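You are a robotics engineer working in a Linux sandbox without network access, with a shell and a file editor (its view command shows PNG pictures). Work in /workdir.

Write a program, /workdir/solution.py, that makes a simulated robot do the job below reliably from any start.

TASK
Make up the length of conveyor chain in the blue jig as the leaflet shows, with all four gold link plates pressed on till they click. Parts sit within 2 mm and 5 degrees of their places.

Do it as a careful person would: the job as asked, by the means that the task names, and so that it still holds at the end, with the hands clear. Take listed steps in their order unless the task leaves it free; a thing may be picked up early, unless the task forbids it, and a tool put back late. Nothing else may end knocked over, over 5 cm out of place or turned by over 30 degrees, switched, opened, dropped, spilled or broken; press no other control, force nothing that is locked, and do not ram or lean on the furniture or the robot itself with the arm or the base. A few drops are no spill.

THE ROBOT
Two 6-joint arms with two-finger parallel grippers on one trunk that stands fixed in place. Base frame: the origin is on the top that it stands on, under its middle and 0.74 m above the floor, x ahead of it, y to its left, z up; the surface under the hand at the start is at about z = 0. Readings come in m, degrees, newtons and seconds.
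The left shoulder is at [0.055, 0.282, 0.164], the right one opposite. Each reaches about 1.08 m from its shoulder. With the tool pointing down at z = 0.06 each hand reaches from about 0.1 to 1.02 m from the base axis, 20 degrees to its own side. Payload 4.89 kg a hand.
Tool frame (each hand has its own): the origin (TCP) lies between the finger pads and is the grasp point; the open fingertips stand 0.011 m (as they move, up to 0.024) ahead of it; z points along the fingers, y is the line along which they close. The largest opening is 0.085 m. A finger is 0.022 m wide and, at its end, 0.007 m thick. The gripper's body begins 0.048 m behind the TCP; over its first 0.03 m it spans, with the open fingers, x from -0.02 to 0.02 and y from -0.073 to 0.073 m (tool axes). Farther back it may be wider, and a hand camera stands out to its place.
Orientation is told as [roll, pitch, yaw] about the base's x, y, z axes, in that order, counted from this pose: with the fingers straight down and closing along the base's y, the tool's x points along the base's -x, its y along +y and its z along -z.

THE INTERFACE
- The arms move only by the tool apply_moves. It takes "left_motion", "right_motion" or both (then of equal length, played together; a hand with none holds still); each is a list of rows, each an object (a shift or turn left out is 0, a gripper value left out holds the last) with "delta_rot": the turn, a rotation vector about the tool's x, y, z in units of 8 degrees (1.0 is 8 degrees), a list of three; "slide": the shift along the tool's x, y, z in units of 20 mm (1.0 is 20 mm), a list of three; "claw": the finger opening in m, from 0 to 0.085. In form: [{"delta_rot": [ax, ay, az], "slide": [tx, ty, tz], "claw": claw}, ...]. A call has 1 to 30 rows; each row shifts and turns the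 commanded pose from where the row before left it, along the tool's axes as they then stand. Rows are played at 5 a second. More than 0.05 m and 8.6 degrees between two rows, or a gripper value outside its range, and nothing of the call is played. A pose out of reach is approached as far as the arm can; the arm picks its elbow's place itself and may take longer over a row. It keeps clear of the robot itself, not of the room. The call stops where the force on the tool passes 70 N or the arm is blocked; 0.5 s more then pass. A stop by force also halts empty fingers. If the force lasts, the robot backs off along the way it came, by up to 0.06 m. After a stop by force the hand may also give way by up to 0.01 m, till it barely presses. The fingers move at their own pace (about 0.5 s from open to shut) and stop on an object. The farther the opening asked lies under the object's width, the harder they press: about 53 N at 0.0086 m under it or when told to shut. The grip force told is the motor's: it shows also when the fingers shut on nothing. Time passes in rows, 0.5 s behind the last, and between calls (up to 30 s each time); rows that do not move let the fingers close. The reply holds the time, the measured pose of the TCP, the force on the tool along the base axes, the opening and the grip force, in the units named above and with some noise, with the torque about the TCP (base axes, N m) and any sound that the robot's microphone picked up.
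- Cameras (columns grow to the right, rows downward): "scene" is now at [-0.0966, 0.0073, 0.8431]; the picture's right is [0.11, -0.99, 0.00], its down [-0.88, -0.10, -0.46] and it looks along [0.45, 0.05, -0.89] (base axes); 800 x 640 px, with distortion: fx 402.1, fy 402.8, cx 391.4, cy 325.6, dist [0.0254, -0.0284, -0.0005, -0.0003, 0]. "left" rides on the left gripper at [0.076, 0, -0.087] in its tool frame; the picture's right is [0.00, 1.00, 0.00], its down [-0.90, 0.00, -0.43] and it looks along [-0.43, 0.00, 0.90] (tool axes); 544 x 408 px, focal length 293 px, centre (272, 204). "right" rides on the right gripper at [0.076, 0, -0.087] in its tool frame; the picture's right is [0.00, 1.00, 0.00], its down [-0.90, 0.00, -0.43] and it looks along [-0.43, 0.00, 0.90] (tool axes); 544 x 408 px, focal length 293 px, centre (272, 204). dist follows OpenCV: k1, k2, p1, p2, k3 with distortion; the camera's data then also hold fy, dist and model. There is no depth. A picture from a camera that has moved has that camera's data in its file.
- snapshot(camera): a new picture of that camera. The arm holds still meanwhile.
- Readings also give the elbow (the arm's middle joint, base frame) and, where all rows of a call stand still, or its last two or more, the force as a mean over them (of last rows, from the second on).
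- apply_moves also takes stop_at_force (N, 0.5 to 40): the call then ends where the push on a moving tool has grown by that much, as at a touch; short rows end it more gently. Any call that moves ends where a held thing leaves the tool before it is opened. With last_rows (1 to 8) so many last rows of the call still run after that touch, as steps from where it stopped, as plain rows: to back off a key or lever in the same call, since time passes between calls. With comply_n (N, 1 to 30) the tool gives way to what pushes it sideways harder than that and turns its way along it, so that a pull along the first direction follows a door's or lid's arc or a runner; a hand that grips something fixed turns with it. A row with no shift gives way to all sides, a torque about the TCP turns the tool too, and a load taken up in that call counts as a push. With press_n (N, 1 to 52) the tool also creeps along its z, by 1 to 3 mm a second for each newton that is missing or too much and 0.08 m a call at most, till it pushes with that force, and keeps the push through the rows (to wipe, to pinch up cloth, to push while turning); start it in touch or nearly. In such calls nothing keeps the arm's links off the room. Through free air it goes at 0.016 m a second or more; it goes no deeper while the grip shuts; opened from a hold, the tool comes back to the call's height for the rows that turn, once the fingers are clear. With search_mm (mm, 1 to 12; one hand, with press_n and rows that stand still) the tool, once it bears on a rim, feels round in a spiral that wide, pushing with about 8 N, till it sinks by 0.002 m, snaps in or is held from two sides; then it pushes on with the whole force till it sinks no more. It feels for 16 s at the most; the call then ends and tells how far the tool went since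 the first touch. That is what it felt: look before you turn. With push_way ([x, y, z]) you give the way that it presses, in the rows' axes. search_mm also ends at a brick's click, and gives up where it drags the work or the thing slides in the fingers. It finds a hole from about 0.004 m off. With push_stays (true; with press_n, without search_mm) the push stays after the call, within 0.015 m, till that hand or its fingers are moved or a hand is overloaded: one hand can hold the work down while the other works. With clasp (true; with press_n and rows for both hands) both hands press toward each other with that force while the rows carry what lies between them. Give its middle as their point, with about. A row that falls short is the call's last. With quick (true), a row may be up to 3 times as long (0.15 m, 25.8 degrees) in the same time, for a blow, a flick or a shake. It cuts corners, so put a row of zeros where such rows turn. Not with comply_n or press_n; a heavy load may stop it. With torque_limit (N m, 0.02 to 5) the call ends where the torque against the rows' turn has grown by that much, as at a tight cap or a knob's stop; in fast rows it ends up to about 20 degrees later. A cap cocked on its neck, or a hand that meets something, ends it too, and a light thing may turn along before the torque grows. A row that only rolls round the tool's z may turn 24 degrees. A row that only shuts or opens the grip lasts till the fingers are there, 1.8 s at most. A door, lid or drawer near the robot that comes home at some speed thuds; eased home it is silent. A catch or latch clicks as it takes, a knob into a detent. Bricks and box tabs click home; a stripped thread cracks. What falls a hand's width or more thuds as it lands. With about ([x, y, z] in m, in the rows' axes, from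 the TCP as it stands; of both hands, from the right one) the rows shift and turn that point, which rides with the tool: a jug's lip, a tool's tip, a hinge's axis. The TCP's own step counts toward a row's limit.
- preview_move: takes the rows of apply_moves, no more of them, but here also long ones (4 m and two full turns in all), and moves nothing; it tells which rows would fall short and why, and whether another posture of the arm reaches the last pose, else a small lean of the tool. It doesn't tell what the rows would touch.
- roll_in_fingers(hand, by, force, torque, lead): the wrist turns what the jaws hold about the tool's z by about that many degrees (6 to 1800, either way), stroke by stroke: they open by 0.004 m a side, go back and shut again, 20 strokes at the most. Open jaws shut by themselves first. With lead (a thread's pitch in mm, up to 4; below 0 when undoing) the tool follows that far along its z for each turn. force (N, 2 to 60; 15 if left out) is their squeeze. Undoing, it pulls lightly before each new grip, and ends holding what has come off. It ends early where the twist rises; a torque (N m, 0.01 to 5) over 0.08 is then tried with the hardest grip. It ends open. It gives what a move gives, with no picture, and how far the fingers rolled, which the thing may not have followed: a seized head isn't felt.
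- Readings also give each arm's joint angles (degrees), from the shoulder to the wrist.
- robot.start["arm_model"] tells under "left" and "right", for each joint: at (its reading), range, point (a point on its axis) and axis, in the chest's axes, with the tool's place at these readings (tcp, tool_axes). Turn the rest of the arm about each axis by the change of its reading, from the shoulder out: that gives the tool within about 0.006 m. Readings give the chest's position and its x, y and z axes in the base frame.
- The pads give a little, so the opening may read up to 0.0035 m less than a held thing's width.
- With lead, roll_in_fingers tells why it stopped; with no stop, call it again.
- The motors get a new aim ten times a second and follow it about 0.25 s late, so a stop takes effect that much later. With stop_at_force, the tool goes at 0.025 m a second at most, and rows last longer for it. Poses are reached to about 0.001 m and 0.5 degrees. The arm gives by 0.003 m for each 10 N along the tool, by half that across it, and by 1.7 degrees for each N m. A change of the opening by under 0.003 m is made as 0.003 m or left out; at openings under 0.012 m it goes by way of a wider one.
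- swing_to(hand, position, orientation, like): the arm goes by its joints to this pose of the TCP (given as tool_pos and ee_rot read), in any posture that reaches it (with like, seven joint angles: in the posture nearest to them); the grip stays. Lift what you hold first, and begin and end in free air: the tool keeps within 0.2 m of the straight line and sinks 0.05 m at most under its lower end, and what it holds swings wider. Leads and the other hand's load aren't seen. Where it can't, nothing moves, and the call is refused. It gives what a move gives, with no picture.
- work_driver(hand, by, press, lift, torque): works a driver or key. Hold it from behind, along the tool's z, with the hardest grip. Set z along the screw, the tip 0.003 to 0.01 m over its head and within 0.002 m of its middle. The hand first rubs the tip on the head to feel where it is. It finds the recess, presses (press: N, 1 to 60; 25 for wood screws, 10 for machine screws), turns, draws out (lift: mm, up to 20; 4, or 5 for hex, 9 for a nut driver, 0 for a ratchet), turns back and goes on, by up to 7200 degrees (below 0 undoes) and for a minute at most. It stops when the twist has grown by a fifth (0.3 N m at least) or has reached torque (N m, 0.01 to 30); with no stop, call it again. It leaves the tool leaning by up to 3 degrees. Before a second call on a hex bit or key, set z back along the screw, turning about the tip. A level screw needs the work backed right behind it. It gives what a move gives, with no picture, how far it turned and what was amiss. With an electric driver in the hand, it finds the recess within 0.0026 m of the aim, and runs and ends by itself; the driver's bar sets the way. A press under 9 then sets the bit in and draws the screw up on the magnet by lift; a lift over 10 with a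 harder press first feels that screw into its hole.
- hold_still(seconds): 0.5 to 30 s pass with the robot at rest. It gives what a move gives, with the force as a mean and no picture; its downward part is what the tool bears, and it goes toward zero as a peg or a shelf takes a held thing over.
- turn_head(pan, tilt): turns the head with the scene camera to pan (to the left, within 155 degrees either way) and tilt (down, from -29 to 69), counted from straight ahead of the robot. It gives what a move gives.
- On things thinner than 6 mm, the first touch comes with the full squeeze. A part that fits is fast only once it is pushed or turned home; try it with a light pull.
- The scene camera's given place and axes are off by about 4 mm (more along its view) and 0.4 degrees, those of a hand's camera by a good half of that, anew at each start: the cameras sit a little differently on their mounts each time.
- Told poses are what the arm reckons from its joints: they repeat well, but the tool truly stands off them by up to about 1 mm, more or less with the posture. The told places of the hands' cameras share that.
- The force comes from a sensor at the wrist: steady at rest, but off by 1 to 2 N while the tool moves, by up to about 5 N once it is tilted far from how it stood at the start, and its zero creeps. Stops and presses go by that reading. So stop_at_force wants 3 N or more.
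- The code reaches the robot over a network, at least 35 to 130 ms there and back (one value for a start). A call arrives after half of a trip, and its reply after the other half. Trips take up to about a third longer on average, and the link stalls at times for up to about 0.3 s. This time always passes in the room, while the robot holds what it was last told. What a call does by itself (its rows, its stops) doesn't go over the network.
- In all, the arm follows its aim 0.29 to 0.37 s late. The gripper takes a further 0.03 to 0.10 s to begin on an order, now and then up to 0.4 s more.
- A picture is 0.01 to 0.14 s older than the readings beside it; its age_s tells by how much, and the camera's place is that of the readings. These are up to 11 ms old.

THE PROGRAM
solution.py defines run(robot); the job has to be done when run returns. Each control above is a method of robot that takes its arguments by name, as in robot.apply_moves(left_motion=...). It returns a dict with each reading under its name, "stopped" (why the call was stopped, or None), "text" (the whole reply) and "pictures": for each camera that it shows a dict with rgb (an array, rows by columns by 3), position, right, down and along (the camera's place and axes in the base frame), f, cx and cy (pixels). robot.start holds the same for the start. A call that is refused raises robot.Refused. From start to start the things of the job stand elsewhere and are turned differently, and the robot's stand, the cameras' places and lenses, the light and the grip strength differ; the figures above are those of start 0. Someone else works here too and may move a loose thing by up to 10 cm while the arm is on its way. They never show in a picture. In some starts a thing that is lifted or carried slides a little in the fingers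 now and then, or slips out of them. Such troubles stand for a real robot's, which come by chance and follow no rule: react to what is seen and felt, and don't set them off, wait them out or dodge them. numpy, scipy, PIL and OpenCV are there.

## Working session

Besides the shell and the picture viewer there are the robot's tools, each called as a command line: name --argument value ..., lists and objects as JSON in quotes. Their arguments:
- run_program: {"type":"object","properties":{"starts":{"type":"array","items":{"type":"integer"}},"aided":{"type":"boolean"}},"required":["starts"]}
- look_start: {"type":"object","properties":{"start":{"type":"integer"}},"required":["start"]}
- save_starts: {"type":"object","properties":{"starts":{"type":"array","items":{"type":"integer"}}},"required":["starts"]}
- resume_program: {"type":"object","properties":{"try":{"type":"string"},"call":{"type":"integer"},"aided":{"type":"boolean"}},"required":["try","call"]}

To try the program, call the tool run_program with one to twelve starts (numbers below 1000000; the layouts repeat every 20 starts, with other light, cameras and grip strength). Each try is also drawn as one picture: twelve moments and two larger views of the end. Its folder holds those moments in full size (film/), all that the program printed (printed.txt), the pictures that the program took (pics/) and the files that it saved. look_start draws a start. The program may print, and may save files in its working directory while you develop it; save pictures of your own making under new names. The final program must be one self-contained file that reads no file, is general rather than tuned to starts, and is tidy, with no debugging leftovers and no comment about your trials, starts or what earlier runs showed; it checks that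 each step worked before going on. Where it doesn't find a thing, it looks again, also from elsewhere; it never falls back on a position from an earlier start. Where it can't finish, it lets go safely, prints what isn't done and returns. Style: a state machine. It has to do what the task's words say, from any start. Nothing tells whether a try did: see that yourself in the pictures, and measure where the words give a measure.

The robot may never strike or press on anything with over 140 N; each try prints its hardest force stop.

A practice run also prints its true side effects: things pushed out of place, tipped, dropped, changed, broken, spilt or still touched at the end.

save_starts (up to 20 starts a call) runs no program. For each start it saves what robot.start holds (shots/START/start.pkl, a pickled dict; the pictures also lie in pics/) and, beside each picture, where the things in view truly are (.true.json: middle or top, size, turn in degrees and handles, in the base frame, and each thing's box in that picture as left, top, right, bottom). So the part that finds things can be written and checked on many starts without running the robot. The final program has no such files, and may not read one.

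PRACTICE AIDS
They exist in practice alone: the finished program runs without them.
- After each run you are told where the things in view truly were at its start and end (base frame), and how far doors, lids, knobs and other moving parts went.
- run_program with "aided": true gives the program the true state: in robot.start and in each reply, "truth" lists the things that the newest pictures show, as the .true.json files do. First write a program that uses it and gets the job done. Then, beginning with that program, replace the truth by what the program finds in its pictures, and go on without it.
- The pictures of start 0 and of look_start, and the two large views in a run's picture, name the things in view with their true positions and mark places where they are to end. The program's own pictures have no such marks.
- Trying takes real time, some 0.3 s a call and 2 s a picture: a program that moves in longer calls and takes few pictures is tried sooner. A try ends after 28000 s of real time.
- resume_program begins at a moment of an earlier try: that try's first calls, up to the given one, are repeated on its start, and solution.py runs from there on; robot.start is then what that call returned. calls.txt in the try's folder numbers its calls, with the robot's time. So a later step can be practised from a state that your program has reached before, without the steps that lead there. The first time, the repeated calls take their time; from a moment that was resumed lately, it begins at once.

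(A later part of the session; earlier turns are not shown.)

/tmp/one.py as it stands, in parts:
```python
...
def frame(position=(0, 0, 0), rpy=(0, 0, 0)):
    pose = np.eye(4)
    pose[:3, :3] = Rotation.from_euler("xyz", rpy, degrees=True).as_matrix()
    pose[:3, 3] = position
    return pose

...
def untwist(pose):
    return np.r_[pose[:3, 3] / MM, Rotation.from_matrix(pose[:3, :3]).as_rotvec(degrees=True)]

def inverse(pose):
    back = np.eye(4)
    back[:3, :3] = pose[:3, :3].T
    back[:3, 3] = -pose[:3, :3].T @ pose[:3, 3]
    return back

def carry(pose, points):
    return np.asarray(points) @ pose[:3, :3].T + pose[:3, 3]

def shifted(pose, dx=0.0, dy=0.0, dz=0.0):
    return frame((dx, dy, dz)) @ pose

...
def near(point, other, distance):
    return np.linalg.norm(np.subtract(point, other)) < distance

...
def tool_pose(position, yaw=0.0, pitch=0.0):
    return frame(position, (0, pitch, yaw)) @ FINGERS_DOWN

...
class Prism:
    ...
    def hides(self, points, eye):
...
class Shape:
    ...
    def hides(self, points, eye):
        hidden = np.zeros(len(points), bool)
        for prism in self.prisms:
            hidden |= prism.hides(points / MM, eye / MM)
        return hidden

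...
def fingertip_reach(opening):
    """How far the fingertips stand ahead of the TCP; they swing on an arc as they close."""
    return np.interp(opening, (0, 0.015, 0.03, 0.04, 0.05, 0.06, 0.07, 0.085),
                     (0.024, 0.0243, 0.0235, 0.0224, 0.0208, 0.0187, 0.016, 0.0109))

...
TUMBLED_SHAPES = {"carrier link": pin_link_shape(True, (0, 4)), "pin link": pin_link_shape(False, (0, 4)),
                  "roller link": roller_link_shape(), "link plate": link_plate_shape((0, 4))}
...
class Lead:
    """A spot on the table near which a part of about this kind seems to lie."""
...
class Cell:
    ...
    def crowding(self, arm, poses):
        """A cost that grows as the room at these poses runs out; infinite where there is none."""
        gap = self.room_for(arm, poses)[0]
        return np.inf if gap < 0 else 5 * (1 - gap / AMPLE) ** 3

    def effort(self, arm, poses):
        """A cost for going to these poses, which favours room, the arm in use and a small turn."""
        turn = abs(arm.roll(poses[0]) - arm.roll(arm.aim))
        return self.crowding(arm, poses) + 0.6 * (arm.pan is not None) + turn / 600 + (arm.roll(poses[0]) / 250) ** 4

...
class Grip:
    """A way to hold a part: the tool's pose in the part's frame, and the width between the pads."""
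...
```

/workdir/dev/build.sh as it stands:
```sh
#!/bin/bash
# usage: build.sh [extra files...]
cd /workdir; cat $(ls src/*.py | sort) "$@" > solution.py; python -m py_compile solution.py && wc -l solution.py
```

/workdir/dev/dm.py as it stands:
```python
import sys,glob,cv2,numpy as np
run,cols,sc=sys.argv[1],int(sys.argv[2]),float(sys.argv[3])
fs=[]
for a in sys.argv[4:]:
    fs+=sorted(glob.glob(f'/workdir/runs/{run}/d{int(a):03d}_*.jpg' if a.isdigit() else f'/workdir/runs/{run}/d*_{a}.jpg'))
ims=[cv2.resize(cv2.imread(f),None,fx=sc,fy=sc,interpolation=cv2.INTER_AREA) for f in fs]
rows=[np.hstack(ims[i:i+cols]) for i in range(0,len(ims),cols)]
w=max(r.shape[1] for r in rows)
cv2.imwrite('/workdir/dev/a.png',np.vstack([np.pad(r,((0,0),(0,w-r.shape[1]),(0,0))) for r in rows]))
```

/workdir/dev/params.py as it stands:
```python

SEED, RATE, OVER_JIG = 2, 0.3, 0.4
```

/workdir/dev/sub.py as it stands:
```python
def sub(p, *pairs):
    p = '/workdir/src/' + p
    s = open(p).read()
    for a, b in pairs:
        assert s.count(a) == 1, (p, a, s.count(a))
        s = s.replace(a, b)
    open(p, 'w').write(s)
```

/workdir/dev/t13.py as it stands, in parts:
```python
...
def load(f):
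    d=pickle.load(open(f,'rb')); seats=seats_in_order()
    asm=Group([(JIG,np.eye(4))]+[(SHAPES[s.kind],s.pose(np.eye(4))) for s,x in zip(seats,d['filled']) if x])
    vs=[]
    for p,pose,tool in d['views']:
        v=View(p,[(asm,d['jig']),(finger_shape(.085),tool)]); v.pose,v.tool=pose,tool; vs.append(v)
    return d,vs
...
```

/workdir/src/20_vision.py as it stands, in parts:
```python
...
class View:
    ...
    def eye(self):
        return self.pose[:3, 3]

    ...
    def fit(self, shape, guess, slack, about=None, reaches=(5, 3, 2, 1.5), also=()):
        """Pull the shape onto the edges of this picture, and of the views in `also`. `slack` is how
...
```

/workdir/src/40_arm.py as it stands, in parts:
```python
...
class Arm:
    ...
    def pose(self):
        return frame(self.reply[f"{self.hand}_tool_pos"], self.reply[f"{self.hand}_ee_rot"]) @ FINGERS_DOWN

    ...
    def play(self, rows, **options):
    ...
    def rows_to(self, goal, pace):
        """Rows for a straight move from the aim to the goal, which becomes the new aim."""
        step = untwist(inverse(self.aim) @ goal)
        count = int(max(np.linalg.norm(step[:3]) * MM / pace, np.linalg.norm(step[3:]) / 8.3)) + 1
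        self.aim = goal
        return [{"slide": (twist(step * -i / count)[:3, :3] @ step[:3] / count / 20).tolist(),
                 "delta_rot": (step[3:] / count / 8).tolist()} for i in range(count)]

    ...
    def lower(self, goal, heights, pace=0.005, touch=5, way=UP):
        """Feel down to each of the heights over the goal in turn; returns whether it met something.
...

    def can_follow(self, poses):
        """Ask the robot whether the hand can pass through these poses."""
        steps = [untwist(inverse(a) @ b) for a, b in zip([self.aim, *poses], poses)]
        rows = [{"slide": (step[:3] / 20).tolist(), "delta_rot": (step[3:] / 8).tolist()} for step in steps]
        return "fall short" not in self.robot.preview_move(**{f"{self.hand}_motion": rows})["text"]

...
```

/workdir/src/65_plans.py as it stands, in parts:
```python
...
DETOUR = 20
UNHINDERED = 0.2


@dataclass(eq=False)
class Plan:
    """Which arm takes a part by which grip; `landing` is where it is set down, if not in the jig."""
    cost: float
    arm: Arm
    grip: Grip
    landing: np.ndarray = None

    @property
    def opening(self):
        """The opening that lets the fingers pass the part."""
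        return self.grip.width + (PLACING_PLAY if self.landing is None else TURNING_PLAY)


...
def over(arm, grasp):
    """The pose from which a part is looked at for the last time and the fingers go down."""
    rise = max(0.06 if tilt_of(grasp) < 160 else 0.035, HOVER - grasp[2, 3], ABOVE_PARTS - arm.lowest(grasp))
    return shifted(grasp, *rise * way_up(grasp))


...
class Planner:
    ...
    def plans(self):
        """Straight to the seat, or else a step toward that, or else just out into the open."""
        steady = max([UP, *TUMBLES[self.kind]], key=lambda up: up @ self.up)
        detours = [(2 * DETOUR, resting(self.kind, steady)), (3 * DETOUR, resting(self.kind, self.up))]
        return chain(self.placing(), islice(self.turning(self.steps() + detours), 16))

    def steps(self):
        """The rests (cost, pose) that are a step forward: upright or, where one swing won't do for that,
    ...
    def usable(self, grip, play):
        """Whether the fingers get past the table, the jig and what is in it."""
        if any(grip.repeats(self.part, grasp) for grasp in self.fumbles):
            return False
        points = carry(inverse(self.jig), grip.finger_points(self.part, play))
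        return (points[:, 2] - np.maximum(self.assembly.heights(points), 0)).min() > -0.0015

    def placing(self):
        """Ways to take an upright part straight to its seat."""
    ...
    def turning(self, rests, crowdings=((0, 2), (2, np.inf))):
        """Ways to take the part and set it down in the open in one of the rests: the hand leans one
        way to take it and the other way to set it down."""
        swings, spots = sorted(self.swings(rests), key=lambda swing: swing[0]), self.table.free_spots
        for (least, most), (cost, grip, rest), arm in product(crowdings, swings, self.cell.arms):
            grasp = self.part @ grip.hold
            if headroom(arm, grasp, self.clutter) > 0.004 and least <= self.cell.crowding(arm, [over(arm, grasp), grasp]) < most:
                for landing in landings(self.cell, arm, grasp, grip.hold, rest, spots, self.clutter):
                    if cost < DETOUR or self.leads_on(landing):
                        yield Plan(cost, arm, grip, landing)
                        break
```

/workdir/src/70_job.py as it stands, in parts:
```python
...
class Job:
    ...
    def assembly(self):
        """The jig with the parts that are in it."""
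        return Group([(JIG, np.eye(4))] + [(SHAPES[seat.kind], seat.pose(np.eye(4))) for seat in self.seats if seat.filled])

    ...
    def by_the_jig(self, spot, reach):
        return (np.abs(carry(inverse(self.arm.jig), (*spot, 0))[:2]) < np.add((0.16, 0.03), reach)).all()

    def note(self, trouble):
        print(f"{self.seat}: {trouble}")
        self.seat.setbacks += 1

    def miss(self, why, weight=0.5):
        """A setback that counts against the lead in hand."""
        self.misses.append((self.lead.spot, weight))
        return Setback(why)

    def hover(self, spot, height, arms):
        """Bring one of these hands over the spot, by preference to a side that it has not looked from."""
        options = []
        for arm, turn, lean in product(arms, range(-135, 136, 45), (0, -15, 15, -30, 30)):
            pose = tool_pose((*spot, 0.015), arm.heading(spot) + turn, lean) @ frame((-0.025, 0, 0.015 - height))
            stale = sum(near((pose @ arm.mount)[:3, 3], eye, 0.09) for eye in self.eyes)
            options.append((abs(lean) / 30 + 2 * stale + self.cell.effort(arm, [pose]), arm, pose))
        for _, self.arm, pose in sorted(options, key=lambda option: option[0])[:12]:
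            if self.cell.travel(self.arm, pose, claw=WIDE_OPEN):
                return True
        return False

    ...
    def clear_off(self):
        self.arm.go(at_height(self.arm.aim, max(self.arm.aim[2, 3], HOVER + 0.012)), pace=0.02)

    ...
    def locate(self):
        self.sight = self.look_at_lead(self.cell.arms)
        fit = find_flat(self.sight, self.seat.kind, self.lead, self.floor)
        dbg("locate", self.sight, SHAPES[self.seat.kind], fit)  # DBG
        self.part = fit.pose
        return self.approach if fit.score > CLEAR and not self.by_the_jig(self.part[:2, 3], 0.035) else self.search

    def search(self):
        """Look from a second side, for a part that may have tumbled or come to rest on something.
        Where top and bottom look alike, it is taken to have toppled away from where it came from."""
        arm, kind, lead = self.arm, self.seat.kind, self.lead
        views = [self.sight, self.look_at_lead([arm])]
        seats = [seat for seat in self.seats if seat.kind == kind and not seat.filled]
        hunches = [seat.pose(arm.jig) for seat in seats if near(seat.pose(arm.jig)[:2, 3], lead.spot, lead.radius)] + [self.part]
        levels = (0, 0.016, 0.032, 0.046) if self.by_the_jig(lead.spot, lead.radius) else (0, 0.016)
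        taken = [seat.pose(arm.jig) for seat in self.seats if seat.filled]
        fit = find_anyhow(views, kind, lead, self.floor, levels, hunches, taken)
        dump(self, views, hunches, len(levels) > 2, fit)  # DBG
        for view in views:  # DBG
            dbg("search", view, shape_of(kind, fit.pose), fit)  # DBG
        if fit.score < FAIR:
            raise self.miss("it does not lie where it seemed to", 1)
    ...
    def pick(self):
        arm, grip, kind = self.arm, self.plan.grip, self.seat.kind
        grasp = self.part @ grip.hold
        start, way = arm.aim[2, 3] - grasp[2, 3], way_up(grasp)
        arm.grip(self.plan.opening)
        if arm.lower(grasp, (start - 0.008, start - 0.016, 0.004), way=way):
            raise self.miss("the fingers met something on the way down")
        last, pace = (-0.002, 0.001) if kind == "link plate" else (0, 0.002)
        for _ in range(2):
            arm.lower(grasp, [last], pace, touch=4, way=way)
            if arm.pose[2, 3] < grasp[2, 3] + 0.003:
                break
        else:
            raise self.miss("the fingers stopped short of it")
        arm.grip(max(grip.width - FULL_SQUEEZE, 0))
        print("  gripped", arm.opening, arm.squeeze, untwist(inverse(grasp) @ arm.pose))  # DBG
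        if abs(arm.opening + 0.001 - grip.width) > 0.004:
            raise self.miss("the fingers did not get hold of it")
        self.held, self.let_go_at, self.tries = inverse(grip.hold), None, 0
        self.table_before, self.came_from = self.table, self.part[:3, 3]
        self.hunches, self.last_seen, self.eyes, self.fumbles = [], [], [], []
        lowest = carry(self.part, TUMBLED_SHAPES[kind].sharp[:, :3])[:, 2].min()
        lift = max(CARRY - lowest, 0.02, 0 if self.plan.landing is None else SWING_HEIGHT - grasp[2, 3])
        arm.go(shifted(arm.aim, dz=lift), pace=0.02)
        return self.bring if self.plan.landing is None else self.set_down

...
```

```bash
cd /workdir; grep -n "^  !" runs/039_start2/log.txt | grep -v "snap" | cut -c1-260; echo; grep -n "DROP\|^link plate\|grip \|search score\|truth\|gripped" runs/039_start13/log.txt | tail -75 | cut -c1-170
```

```text
66:  ! 462.6 [] stopped in row 2 (right hand): it sank and bears again, or is held from two sides; the commanded pose is now the measured one [310.1  35.9  54. ] 0.0415
165:  ! 857.3 [] stopped in row 2 (right hand): it sank and bears again, or is held from two sides; the commanded pose is now the measured one [ 308.8 -156.8   54.1] 0.0415
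259:  ! 1163.5 [] stopped in row 2 (right hand): the force on the tool passed its limit at 70 N (the readings are from after the stop); the commanded pose is now the me [ 252.1 -211.    19.8] 0.0568
299:  ! 1334.6 [] stopped in row 2 (right hand): the held thing left the tool; the commanded pose is now the measured one [309.4 -92.2  76.1] 0.0125

229:  grip 0.1 right 0.023 0 None
231:  gripped 0.0218 57.6 [-1.18 -0.06  0.7   0.01 -0.    0.67]
241:  grip 0.1 right 0.023 0 None
243:  gripped 0.0215 57.2 [-0.78  0.57  0.45  0.    0.29 -0.12]
244:  DROP link plate 3 [422.46 233.28  79.66] 48
245:link plate 3: test drop
251:  grip 0.0 right 0.023 0 None
253:  gripped 0.0215 57.4 [-0.19 -0.    0.64 -0.1  -0.1   0.16]
260:link plate 3: it has not clicked
261:  grip 40.0 right 0.025 0 (array([ 0.47, -0.26,  0.  ]), 0, 0)
263:  gripped 0.0237 57.9 [-0.22 -0.01  2.08  0.05  0.11  0.17]
265:link plate 3: set down, to be taken anew
268:  grip 6.7 left 0.025 63 (array([ 0.31, -0.37,  0.03]), 121, 58)
270:  gripped 0.0237 57.7 [-0.39  0.09 -0.07 -0.    0.21 -0.05]
272:link plate 3: set down, to be taken anew
275:  grip 0.0 left 0.023 0 None
277:  gripped 0.0215 57.6 [-0.1   0.71 -0.35  0.2  -0.12  0.13]
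288:  truth [([0.289, -0.089, 0.018], -84.0, 18), ([0.261, -0.041, 0.047], 90.0, 0)] fit mid [288.74 -88.64  18.31]
289:  #112 search score 0.95 n 116 at [288.13 -88.65  16.4 ] yaw 96.2 tilt 17.7 
290:  #113 search score 0.95 n 116 at [288.13 -88.65  16.4 ] yaw 96.2 tilt 17.7 
291:link plate 4: no hand has room to take it
296:  truth [([0.289, -0.089, 0.018], -84.0, 18), ([0.261, -0.041, 0.047], 90.0, 0)] fit mid [288.81 -88.98  18.01]
297:  #115 search score 0.91 n 107 at [288.19 -88.98  16.11] yaw 96.1 tilt 18.0 
298:  #116 search score 0.91 n 107 at [288.19 -88.98  16.11] yaw 96.1 tilt 18.0 
299:link plate 4: no hand has room to take it
304:  truth [([0.289, -0.089, 0.018], -84.0, 18), ([0.261, -0.041, 0.047], 90.0, 0)] fit mid [0. 0. 2.]
305:  #118 search score 0.00 n 0 at [0. 0. 0.] yaw 0.0 tilt 0.0 
306:  #119 search score 0.00 n 0 at [0. 0. 0.] yaw 0.0 tilt 0.0 
307:link plate 4: it does not lie where it seemed to
313:  truth [([0.289, -0.089, 0.018], -84.0, 18), ([0.261, -0.041, 0.047], 90.0, 0)] fit mid [288.77 -89.13  17.99]
314:  #121 search score 0.95 n 116 at [288.15 -89.13  16.08] yaw 96.2 tilt 17.8 
315:  #122 search score 0.95 n 116 at [288.15 -89.13  16.08] yaw 96.2 tilt 17.8 
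316:link plate 4: no hand has room to take it
322:  truth [([0.289, -0.089, 0.018], -84.0, 18), ([0.261, -0.041, 0.047], 90.0, 0)] fit mid [288.73 -88.49  18.07]
323:  #124 search score 0.96 n 116 at [288.12 -88.48  16.17] yaw 96.3 tilt 17.9 
324:  #125 search score 0.96 n 116 at [288.12 -88.48  16.17] yaw 96.3 tilt 17.9 
325:link plate 4: no hand has room to take it
331:  truth [([0.289, -0.089, 0.018], -84.0, 18), ([0.261, -0.041, 0.047], 90.0, 0)] fit mid [288.84 -89.16  18.57]
332:  #127 search score 0.93 n 116 at [288.21 -89.16  16.67] yaw 96.2 tilt 18.2 
333:  #128 search score 0.93 n 116 at [288.21 -89.16  16.67] yaw 96.2 tilt 18.2 
334:  grip 1.4 right 0.0568 18 (array([ 0.48, -0.31,  0.  ]), 0, 0)
336:  gripped 0.0385 19.7 [ 1.9  -2.32 -6.55 -0.6   0.37 -0.1 ]
337:link plate 4: the fingers did not get hold of it
343:  truth [([0.29, -0.097, 0.018], -85.0, 17), ([0.261, -0.042, 0.047], 90.0, 0)] fit mid [0. 0. 2.]
344:  #131 search score 0.00 n 0 at [0. 0. 0.] yaw 0.0 tilt 0.0 
345:  #132 search score 0.00 n 0 at [0. 0. 0.] yaw 0.0 tilt 0.0 
346:link plate 4: it does not lie where it seemed to
352:  truth [([0.26, 0.085, 0.047], 90.0, 0), ([0.29, -0.097, 0.018], -85.0, 17), ([0.261, 0.022, 0.047], 90.0, 0), ([0.261, -0.042, 0.047], 90.0, 0)] fit mid [0. 0. 2.]
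353:  #134 search score 0.00 n 0 at [0. 0. 0.] yaw 0.0 tilt 0.0 
354:  #135 search score 0.00 n 0 at [0. 0. 0.] yaw 0.0 tilt 0.0 
355:link plate 4: it does not lie where it seemed to
361:  truth [([0.26, 0.085, 0.047], 90.0, 0), ([0.261, 0.022, 0.047], 90.0, 0)] fit mid [0. 0. 2.]
362:  #137 search score 0.00 n 0 at [0. 0. 0.] yaw 0.0 tilt 0.0 
363:  #138 search score 0.00 n 0 at [0. 0. 0.] yaw 0.0 tilt 0.0 
364:link plate 4: it does not lie where it seemed to
370:  truth [([0.29, -0.097, 0.018], -85.0, 17), ([0.261, -0.042, 0.047], 90.0, 0)] fit mid [290.59 -97.28  17.9 ]
371:  #140 search score 0.96 n 116 at [290.01 -97.27  15.98] yaw 94.9 tilt 16.9 
372:  #141 search score 0.96 n 116 at [290.01 -97.27  15.98] yaw 94.9 tilt 16.9 
373:link plate 4: no hand has room to take it
379:  truth [([0.29, -0.097, 0.018], -85.0, 17), ([0.261, -0.042, 0.047], 90.0, 0)] fit mid [290.27 -96.63  18.02]
380:  #143 search score 0.97 n 116 at [289.69 -96.62  16.1 ] yaw 95.1 tilt 16.9 
381:  #144 search score 0.97 n 116 at [289.69 -96.62  16.1 ] yaw 95.1 tilt 16.9 
382:link plate 4: no hand has room to take it
388:  truth [([0.29, -0.097, 0.018], -85.0, 17), ([0.261, -0.042, 0.047], 90.0, 0)] fit mid [290.23 -97.22  17.78]
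389:  #146 search score 0.95 n 116 at [289.66 -97.22  15.86] yaw 94.9 tilt 16.8 
390:  #147 search score 0.95 n 116 at [289.66 -97.22  15.86] yaw 94.9 tilt 16.8 
391:link plate 4: no hand has room to take it
397:  truth [([0.29, -0.097, 0.018], -85.0, 17), ([0.261, -0.042, 0.047], 90.0, 0)] fit mid [0. 0. 2.]
398:  #149 search score 0.00 n 0 at [0. 0. 0.] yaw 0.0 tilt 0.0 
399:  #150 search score 0.00 n 0 at [0. 0. 0.] yaw 0.0 tilt 0.0 
400:link plate 4: it does not lie where it seemed to
406:  truth [([0.26, 0.085, 0.047], 90.0, 0), ([0.29, -0.097, 0.018], -85.0, 17), ([0.261, 0.022, 0.047], 90.0, 0), ([0.261, -0.042, 0.047], 90.0, 0)] fit mid [296.67 -85
407:  #152 search score 0.32 n 127 at [295.1  -85.99  16.83] yaw 110.7 tilt 51.8 
408:  #153 search score 0.32 n 127 at [295.1  -85.99  16.83] yaw 110.7 tilt 51.8 
409:link plate 4: it does not lie where it seemed to
```

```bash
cd /workdir; sed -n 246,266p runs/039_start2/log.txt | cut -c1-200; echo; sed -n 276,287p runs/039_start13/log.txt | cut -c1-200; grep -n -B3 -A6 "link plate 2: no hand" runs/039_start13/log.txt | cut -c1-160 | head -50; python dev/dm.py 039_start13 3 1 111 112 113 117 129 131
```

```text
  gripped 0.0215 45.7 [-0.42  0.86  0.06  0.    0.   -0.12]
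  DROP link plate 2 [158.29 -46.81  62.  ] 0
link plate 2: test drop
LOST at [ 261.9 -217.7   85.1] 1112.7
[1114.9] survey link plate 2
[('lin', 457, -130, 0), ('lin', 450, -74, 0), ('lin', 244, -210, 0), ('lin', 243, -207, np.float64(-2.307709922141422)), ('lin', 416, -135, np.float64(-0.9261781155971414)), ('lin', 419, -17, np.float
[1127.7] locate link plate 2
  #105 locate score 0.97 n 116 at [ 251.45 -211.52   -0.12] yaw 84.5 tilt 0.0 
  truth [([0.252, -0.211, 0.002], 84.0, 0)] fit mid [ 251.38 -211.21    1.57]
  #106 search score 0.96 n 116 at [ 251.36 -211.2    -0.43] yaw 84.3 tilt 0.7 
  #107 search score 0.96 n 116 at [ 251.36 -211.2    -0.43] yaw 84.3 tilt 0.7 
  grip 1.0 right 0.0568 1 (array([ 0.37, -0.44, -0.  ]), 0, 0)
  #108 approach score 0.98 n 116 at [ 251.63 -211.17   -0.49] yaw 84.4 tilt 0.7 [ 0.05 -0.27 -0.06 -0.02  0.    0.11]
  ! 1163.5 [] stopped in row 2 (right hand): the force on the tool passed its limit at 70 N (the readings are from after the stop); the commanded pose is now the me [ 252.1 -211.    19.8] 0.0568
  gripped 0.0568 45.5 [ 0.21 -0.27 -0.61 -0.14  0.09 -0.11]
  landed [-0.3   0.3  -0.11  0.   -0.1   0.1 ] [-1.2  0.4  1.9]
link plate 2: set down, to be taken anew
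[1186.7] locate link plate 2
  #109 locate score 0.98 n 116 at [ 365.08 -442.3    -0.12] yaw 90.2 tilt 0.0 
  grip 0.1 right 0.023 0 None
  #110 approach score 0.97 n 116 at [ 364.91 -442.11   -0.23] yaw 90.1 tilt 0.0 [ 0.19  0.16 -0.11  0.   -0.01 -0.15]

  #108 approach score 0.97 n 116 at [ 323.7  -360.8    -0.12] yaw 42.1 tilt 0.0 [-0.05  0.11 -0.11 -0.   -0.02  0.02]
  gripped 0.0215 57.6 [-0.1   0.71 -0.35  0.2  -0.12  0.13]
  #109 held score 0.86 n 96 at [259.86 -41.76  62.73] yaw 89.8 tilt 0.2 [-0.26 -0.07 -0.29 -0.    0.09  0.01]
  #110 seat score 0.72 n 594 at [260.43  -9.59   0.38] yaw -90.1 tilt 0.4 
  seat off [ 0.69 -0.66  0.31  0.39 -0.01 -0.01]
  mouth [ 0.25 -0.04 -0.07  0.2  -0.14] down [-0.49 -0.19  1.02] [-0.9  0.4 14.4]
  touched [ 0.06  0.47 -1.54  0.23  0.28  0.05] [ 2.3  0.7 -0.1]
  ! 1265.8 ['snap']  [261.6 -41.4  73.2] 0.0129
  pressed [1] [-0.04  0.78 -0.05  0.13  0.08  0.05] [-4.5  7.1 40. ] 0.0129 16.500000000000014
[('rol', 417, -93, 1), ('rol', 403, -49, 1), ('rol', 439, -47, 1), ('rol', 443, -76, 1), ('lin', 280, 117, 1.5), ('lin', 280, -13, 1.5), ('lin', 281, -143, 1.5)]
[1286.3] locate link plate 4
  #111 locate score 0.57 n 116 at [288.78 -88.44  14.05] yaw 96.8 tilt 0.0 
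205-  truth [([0.289, -0.089, 0.018], -84.0, 18)] fit mid [288.56 -88.43  18.39]
206-  #86 search score 0.95 n 116 at [287.94 -88.43  16.49] yaw 96.3 tilt 18.0 
207-  #87 search score 0.95 n 116 at [287.94 -88.43  16.49] yaw 96.3 tilt 18.0 
208:link plate 2: no hand has room to take it
209-[889.8] survey link plate 2
210-[('lin', 441, -31, 0), ('lin', 433, -89, 0), ('lin', 288, -88, 0.0), ('lin', 440, 97, np.float64(-0.10348385880484301)), ('lin', 305, -97, np.float64(-2.155
211-[900.0] locate link plate 2
212-  #88 locate score 0.55 n 116 at [288.93 -87.55  14.36] yaw 96.1 tilt 0.0 
213-  truth [([0.289, -0.089, 0.018], -84.0, 18)] fit mid [288.84 -88.3   17.92]
214-  #89 search score 0.96 n 116 at [288.23 -88.29  16.01] yaw 96.3 tilt 17.6 
215-  #90 search score 0.96 n 116 at [288.23 -88.29  16.01] yaw 96.3 tilt 17.6 
216:link plate 2: no hand has room to take it
217-[917.7] survey link plate 2
218-[('lin', 441, -31, 0), ('lin', 433, -89, 0), ('lin', 288, -88, 0.0), ('lin', 440, 97, np.float64(-0.10648486685448288)), ('lin', 305, -97, np.float64(-2.155
219-[928.1] locate link plate 2
220-  #91 locate score 0.31 n 39 at [287.35 -89.38  14.34] yaw 94.0 tilt 0.0 
221-  truth [([0.289, -0.089, 0.018], -84.0, 18)] fit mid [291.45 -89.58  13.28]
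222-  #92 search score 0.21 n 57 at [289.46 -89.8   13.21] yaw 96.3 tilt 87.9 
```

View /workdir/dev/a.png

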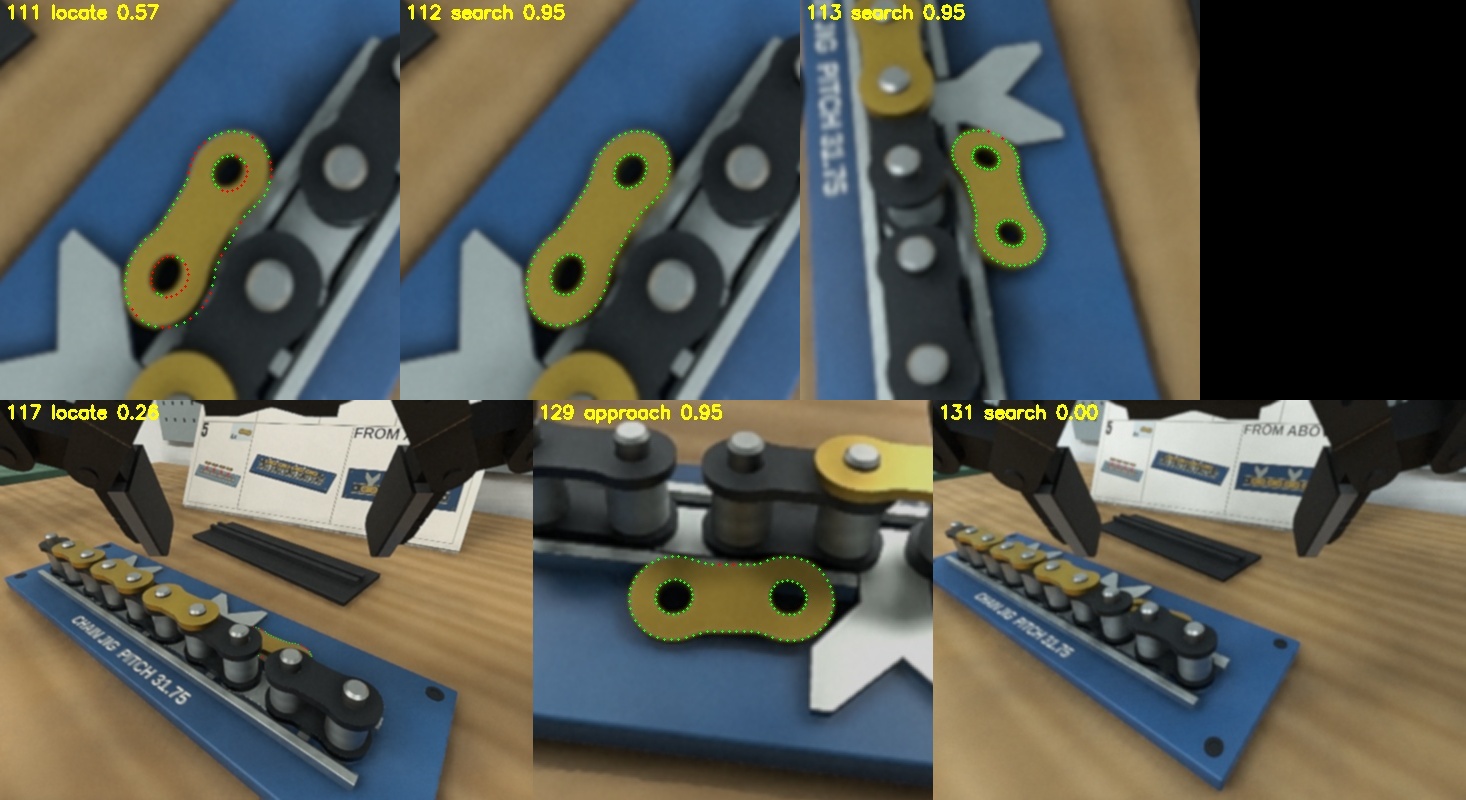

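```bash
cd /workdir/dev; python - <<'E'
from sub import sub
sub('65_plans.py',
('''UNHINDERED = 0.2
''','''UNHINDERED = 0.2
DRAG = 0.03
'''),
('''    """Which arm takes a part by which grip; `landing` is where it is set down, if not in the jig."""
''','''    """Which arm takes a part by which grip; `landing` is where it is set down, if not in the jig.
    With `drag`, it is only drawn that far under the shut fingertips."""
'''),
('''    landing: np.ndarray = None

''','''    landing: np.ndarray = None
    drag: np.ndarray = None

'''),
('''        return chain(self.placing(), islice(self.turning(self.steps() + detours), 16))
''','''        return chain(self.placing(), islice(self.turning(self.steps() + detours), 16), islice(self.dragging(), 4))
'''),
('''                        yield Plan(cost, arm, grip, landing)
                        break
''','''                        yield Plan(cost, arm, grip, landing)
                        break

    def dragging(self):
        """Ways to draw a part away from the chain or the jig, where it lies too tight for any grip."""
        points = carry(inverse(self.jig) @ self.part, TUMBLED_SHAPES[self.kind].sharp[:, :3])
        x, y, _ = (points.min(0) + points.max(0)) / 2
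        away = np.array([x - np.clip(x, -0.16, 0.16), y])
        if not 0.016 < np.linalg.norm(away) < 0.11:
            return
        top = self.jig @ frame((x, y, points[:, 2].max()), (0, 0, np.degrees(np.arctan2(*away[::-1]))))
        for lean, outward, turn, arm in product((0, 20, 35), (0, 0.005), (90, 270, 0, 180), self.cell.arms):
            touch = top @ frame((outward, 0, 0), (0, lean, 0)) @ tool_pose((0, 0, fingertip_reach(0)), turn)
            grip, drag = Grip(inverse(self.part) @ touch, 0, 0), DRAG * top[:3, 0]
            if self.usable(grip, 0.004) and self.cell.crowding(arm, [over(arm, touch), touch, shifted(touch, *drag)]) < 2:
                yield Plan(4 * DETOUR, arm, grip, drag=drag)
'''))
sub('70_job.py',
('''        """Bring one of these hands over the spot, by preference to a side that it has not looked from."""
        options = []
''','''        """Bring one of these hands over the spot, by preference to a side that it has not looked from
        and from which the chain is not in the way."""
        options = []
'''),
('''            stale = sum(near((pose @ arm.mount)[:3, 3], eye, 0.09) for eye in self.eyes)
            options.append((abs(lean) / 30 + 2 * stale + self.cell.effort(arm, [pose]), arm, pose))
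''','''            eye = (pose @ arm.mount)[:3, 3]
            stale = sum(near(eye, former, 0.09) for former in self.eyes)
            options.append((abs(lean) / 30 + 2 * stale + 8 * self.hidden(spot, eye) + self.cell.effort(arm, [pose]), arm, pose))
'''),
('''    def note(self, trouble):
''','''    def hidden(self, spot, eye):
        """The share of the ground round the spot that the jig and the chain hide from this eye."""
        if self.jig is None or not self.by_the_jig(spot, 0.06):
            return 0
        ground = [(*spot + offset, 0.018) for offset in product((-0.015, 0, 0.015), repeat=2)]
        return self.assembly.hides(carry(inverse(self.jig), ground), carry(inverse(self.jig), eye)).mean()

    def note(self, trouble):
'''),
('carry(inverse(self.arm.jig), (*spot, 0))','carry(inverse(self.jig), (*spot, 0))'),
('''        self.part = fit.pose
        return self.pick

''','''        self.part = fit.pose
        return self.pick if self.plan.drag is None else self.drag

    def drag(self):
        arm, touch = self.arm, self.part @ self.plan.grip.hold
        arm.grip(0)
        if arm.lower(touch, [0.008]) or not arm.lower(touch, [-0.015], pace=0.002):
            raise self.miss("the fingertips did not come down on it")
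        print("  touched", untwist(inverse(touch) @ arm.pose), arm.force)  # DBG
        arm.drag(self.plan.drag)
        print("  dragged", untwist(inverse(touch) @ arm.pose), arm.force)  # DBG
        self.clear_off()
        self.lead, self.eyes = Lead(self.lead.spot + self.plan.drag[:2] / 2, self.seat.kind, radius=0.045), []
        self.note("drawn aside, to be taken from there")
        return self.finish if self.spent else self.locate

'''),
('''        last, pace = (-0.002, 0.001) if kind == "link plate" else (0, 0.002)
''','''        last, pace = (-0.002 * (grip.width < 0.03), 0.001) if kind == "link plate" else (0, 0.002)
'''))
sub('40_arm.py',
('''    def can_follow(self, poses):
''','''    def drag(self, shift):
        """Slide by this shift while pressing down lightly, and give way to whatever is hit."""
        rows = [{}, {}] + self.rows_to(shifted(self.aim, *shift), 0.003)
        self.play(rows, press_n=8, comply_n=15, push_way=(-self.pose[2, :3]).tolist())
        self.aim = self.pose

    def can_follow(self, poses):
'''))
E
cat from.sh m_from.py; grep -n " 12[78][0-9]\.[0-9] s" ../runs/039_start13/calls.txt | tr '\n' ';'
```

```text
#!/bin/bash
# filled, seed, rate, over_jig
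echo -e "\nFILLED, SEED, RATE, OVER_JIG = $1, $2, $3, $4\nJOB = lambda robot: DropJob(robot)" > /workdir/dev/params.py
/workdir/dev/build.sh dev/dbg.py dev/params.py dev/m_drop.py dev/m_from.py $5

def run(robot):
    import contextlib
    st = dict(robot.hold_still(seconds=0.5))
    st["arm_model"] = {"left": {"point": [[.06, .42, 0]]}, "right": {"point": [[.06, -.42, 0]]}}
    st["pictures"] = {h: robot.snapshot(camera=h)["pictures"][h] for h in ("left", "right", "scene")}
    robot.start = st
    job = JOB(robot)
    for seat in job.seats[:FILLED]:
        seat.filled = True
    plain, empty, G = calibrate, JIG, job.assembly
    G.sharp = empty.sharp

    def patched(cell, arm, jig):
        globals()["JIG"] = G
        try:
            plain(cell, arm, jig)
        finally:
            globals()["JIG"] = empty
    globals()["calibrate"] = patched
    with open("log.txt", "w") as log, contextlib.redirect_stdout(log):
        job.run()
    print("".join(l[:80].rstrip() + "\n" for l in open("log.txt") if not l.startswith(("  ", "[", "calib", "LOST")) and "test drop" not in l)[-700:])
    r = robot.snapshot(camera="scene")
    print([(t["name"][:6], t["centre"][1], t["tilt"]) for t in r.get("truth", []) if t["tilt"] > 3])
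703:703 1273.2 s apply_moves;704:704 1273.2 s snapshot;705:705 1273.9 s preview_move;706:706 1275.8 s apply_moves;707:707 1275.8 s snapshot;708:708 1276.4 s preview_move;709:709 1279.1 s apply_moves;710:710 1279.2 s snapshot;711:711 1279.8 s preview_move;712:712 1282.7 s apply_moves;713:713 1282.8 s snapshot;714:714 1283.5 s preview_move;715:715 1286.3 s apply_moves;716:716 1286.3 s snapshot;717:717 1287.4 s preview_move;
```

```bash
cd /workdir; python - <<'E'
import pickle,glob
for k in (0,1,2,6,7,13):
    try:
        s=pickle.load(open(f'shots/{k}/start.pkl','rb')); print(k,s['chest position'],s['arm_model']['left']['point'][0],s['arm_model']['right']['point'][0])
    except Exception as e: print(k,e)
E
dev/from.sh 12 1 0 0
```

```text
0 [-0.0, 0.0, 0.1639] [0.06, 0.42, 0.0] [0.06, -0.42, 0.0]
1 [0.0, -0.0001, 0.164] [0.06, 0.42, 0.0] [0.06, -0.42, 0.0]
2 [0.0, 0.0, 0.1639] [0.06, 0.42, 0.0] [0.06, -0.42, 0.0]
6 [0.0, -0.0001, 0.164] [0.06, 0.42, 0.0] [0.06, -0.42, 0.0]
7 [-0.0, -0.0001, 0.1639] [0.06, 0.42, 0.0] [0.06, -0.42, 0.0]
13 [-0.0001, 0.0, 0.1639] [0.06, 0.42, 0.0] [0.06, -0.42, 0.0]
1997 solution.py
```

resume_program --try "039_start13" --call 716 --aided true

```text
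start 13: the program ran to its end; ended at 1615 s after 156 calls; force stops 0; side effects: none; picture: runs/040_start13/film.png
truly, at the start (base frame, m): roller link middle [0.367, 0.217, 0.014], turned 112.0 degrees; roller link middle [0.359, 0.335, 0.014], turned 88.0 degrees; roller link middle [0.19, 0.295, 0.014], turned 91.0 degrees; roller link middle [0.062, 0.149, 0.014], turned -106.0 degrees; roller link middle [0.23, 0.408, 0.014], turned -132.0 degrees; carrier link middle [0.214, -0.262, 0.02], turned 171.0 degrees; pin link middle [0.385, -0.253, 0.02], turned 108.0 degrees; carrier link middle [0.543, -0.392, 0.02], turned 13.0 degrees; pin link middle [0.331, -0.409, 0.02], turned 73.0 degrees; link plate middle [0.439, 0.075, 0.016], turned -7.0 degrees; link plate middle [0.432, 0.018, 0.016], turned -7.0 degrees; link plate middle [0.425, -0.04, 0.016], turned -7.0 degrees; link plate middle [0.418, -0.098, 0.016], turned -7.0 degrees; leaflet middle [0.626, 0.054, 0.133], turned -81.0 degrees; plate rest middle [0.429, -0.011, 0.007], turned -97.0 degrees
truly, at the end (base frame, m): roller link middle [0.26, 0.117, 0.03], turned 89.0 degrees; roller link middle [0.26, -0.073, 0.03], turned 90.0 degrees; roller link middle [0.26, -0.009, 0.03], turned 89.0 degrees; roller link middle [0.26, 0.054, 0.03], turned -89.0 degrees; roller link middle [0.26, -0.137, 0.03], turned -90.0 degrees; carrier link middle [0.283, 0.085, 0.032], turned -90.0 degrees; pin link middle [0.261, 0.022, 0.032], turned -90.0 degrees; carrier link middle [0.283, -0.04, 0.032], turned -88.0 degrees; pin link middle [0.261, -0.105, 0.032], turned 90.0 degrees; link plate middle [0.26, 0.085, 0.047], turned 90.0 degrees; link plate middle [0.261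, -0.105, 0.047], turned -90.0 degrees; link plate middle [0.261, 0.022, 0.047], turned 90.0 degrees; link plate middle [0.26, -0.041, 0.047], turned 92.0 degrees
link plate 4: drawn aside, to be taken from there
link plate 4: drawn aside, to be taken from there
The chain is made up, with all four plates clicked on.

[('roller', 0.054, 180)]
```

```bash
cd /workdir; grep -v "^calib\|jig score" runs/040_start13/log.txt | cut -c1-170 | head -50
```

```text
[1289.9] survey carrier link 1
[1323.8] survey carrier link 1
[('pin', 338, -52, 0), ('pin', 338, 133, 1)]
[('pin', 338, -52, 0), ('pin', 338, 133, 1), ('rol', 399, -90, 1), ('rol', 442, -25, 1), ('rol', 435, -85, 1), ('rol', 408, -47, 1), ('rol', 400, -43, 2), ('car', 624, 32
[1494.9] locate link plate 4
  #11 locate score 0.64 n 114 at [288.78 -88.02  13.85] yaw 96.2 tilt 0.0 
  truth [([0.289, -0.089, 0.018], -84.0, 18), ([0.261, -0.041, 0.047], 90.0, 0)] fit mid [288.42 -88.23  17.7 ]
  #12 search score 0.96 n 116 at [287.83 -88.23  15.79] yaw 96.5 tilt 17.4 
  #13 search score 0.96 n 116 at [287.83 -88.23  15.79] yaw 96.5 tilt 17.4 
  grip 80.0 right 0 0 None
  #14 approach score 0.97 n 116 at [288.02 -88.6   15.83] yaw 96.5 tilt 17.4 [-0.39 -0.13  0.09  0.07 -0.09  0.11]
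  touched [ 0.08  0.09  2.56  0.25  0.23 -0.13] [0.  2.3 1.5]
  dragged [  0.13 -30.27  11.57   0.25   0.23  -0.13] [0.2 1.5 0.8]
link plate 4: drawn aside, to be taken from there
[1528.1] locate link plate 4
  #15 locate score 0.93 n 116 at [294.24 -90.71  13.56] yaw 94.7 tilt 0.0 
  truth [([0.294, -0.09, 0.014], -85.0, 0), ([0.26, -0.041, 0.047], 91.0, 0)] fit mid [294.04 -90.12  13.1 ]
  #16 search score 0.96 n 116 at [294.07 -90.12  11.1 ] yaw 94.9 tilt 0.7 
  #17 search score 0.96 n 116 at [294.07 -90.12  11.1 ] yaw 94.9 tilt 0.7 
  grip 80.0 right 0 0 None
  #18 approach score 0.96 n 116 at [294.41 -90.03  11.36] yaw 94.7 tilt 0.7 [ 0.06 -0.35  0.25  0.   -0.03 -0.19]
  touched [ 0.58  0.51 -0.02 -0.22 -0.04  0.1 ] [-0.4  2.1  1.8]
  dragged [  0.38 -29.38  -0.36  -0.32   0.06   0.1 ] [-3.6  1.2  8.3]
link plate 4: drawn aside, to be taken from there
[1554.6] locate link plate 4
  #19 locate score 0.93 n 116 at [315.1  -91.53  13.57] yaw 100.5 tilt 0.0 
  truth [([0.315, -0.091, 0.014], -80.0, 0), ([0.26, -0.041, 0.047], 92.0, 0)] fit mid [315.07 -91.08  13.63]
  #20 search score 0.97 n 116 at [315.07 -91.09  11.63] yaw 100.6 tilt 0.1 
  #21 search score 0.97 n 116 at [315.07 -91.09  11.63] yaw 100.6 tilt 0.1 
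  grip 0.1 right 0.023 0 None
  #22 approach score 0.97 n 116 at [315.11 -91.06  11.69] yaw 100.4 tilt 0.1 [ 0.02 -0.04  0.06  0.   -0.   -0.17]
  gripped 0.0215 57.4 [ 0.06  0.28 -0.34  0.2   0.2   0.11]
  #23 held score 0.91 n 90 at [ 260.64 -104.77   63.6 ] yaw 90.4 tilt 0.4 [ 0.02  0.24 -0.23 -0.    0.04  0.31]
  #24 seat score 0.60 n 403 at [259.49  -9.34  -0.02] yaw -89.9 tilt 0.5 
  seat off [ 0.4   0.49  0.21  0.25  0.06 -0.05]
  mouth [-0.3   0.04 -0.13  0.1  -0.13] down [ 0.06 -0.15  1.16] [-1.6  0.8 10.5]
  touched [-0.28  0.2  -1.42 -0.12  0.03 -0.06] [-0.2  2.3  2.4]
  ! 1601.6 ['snap']  [ 260.6 -104.5   73. ] 0.0115
  pressed [1] [-0.08  0.21 -0.02 -0.32 -0.07 -0.06] [-2.7 -2.5 21.1] 0.0115 7.600000000000009
The chain is made up, with all four plates clicked on.
```

```bash
cd /workdir; dev/build.sh dev/dbg.py
```

```text
1936 solution.py
```

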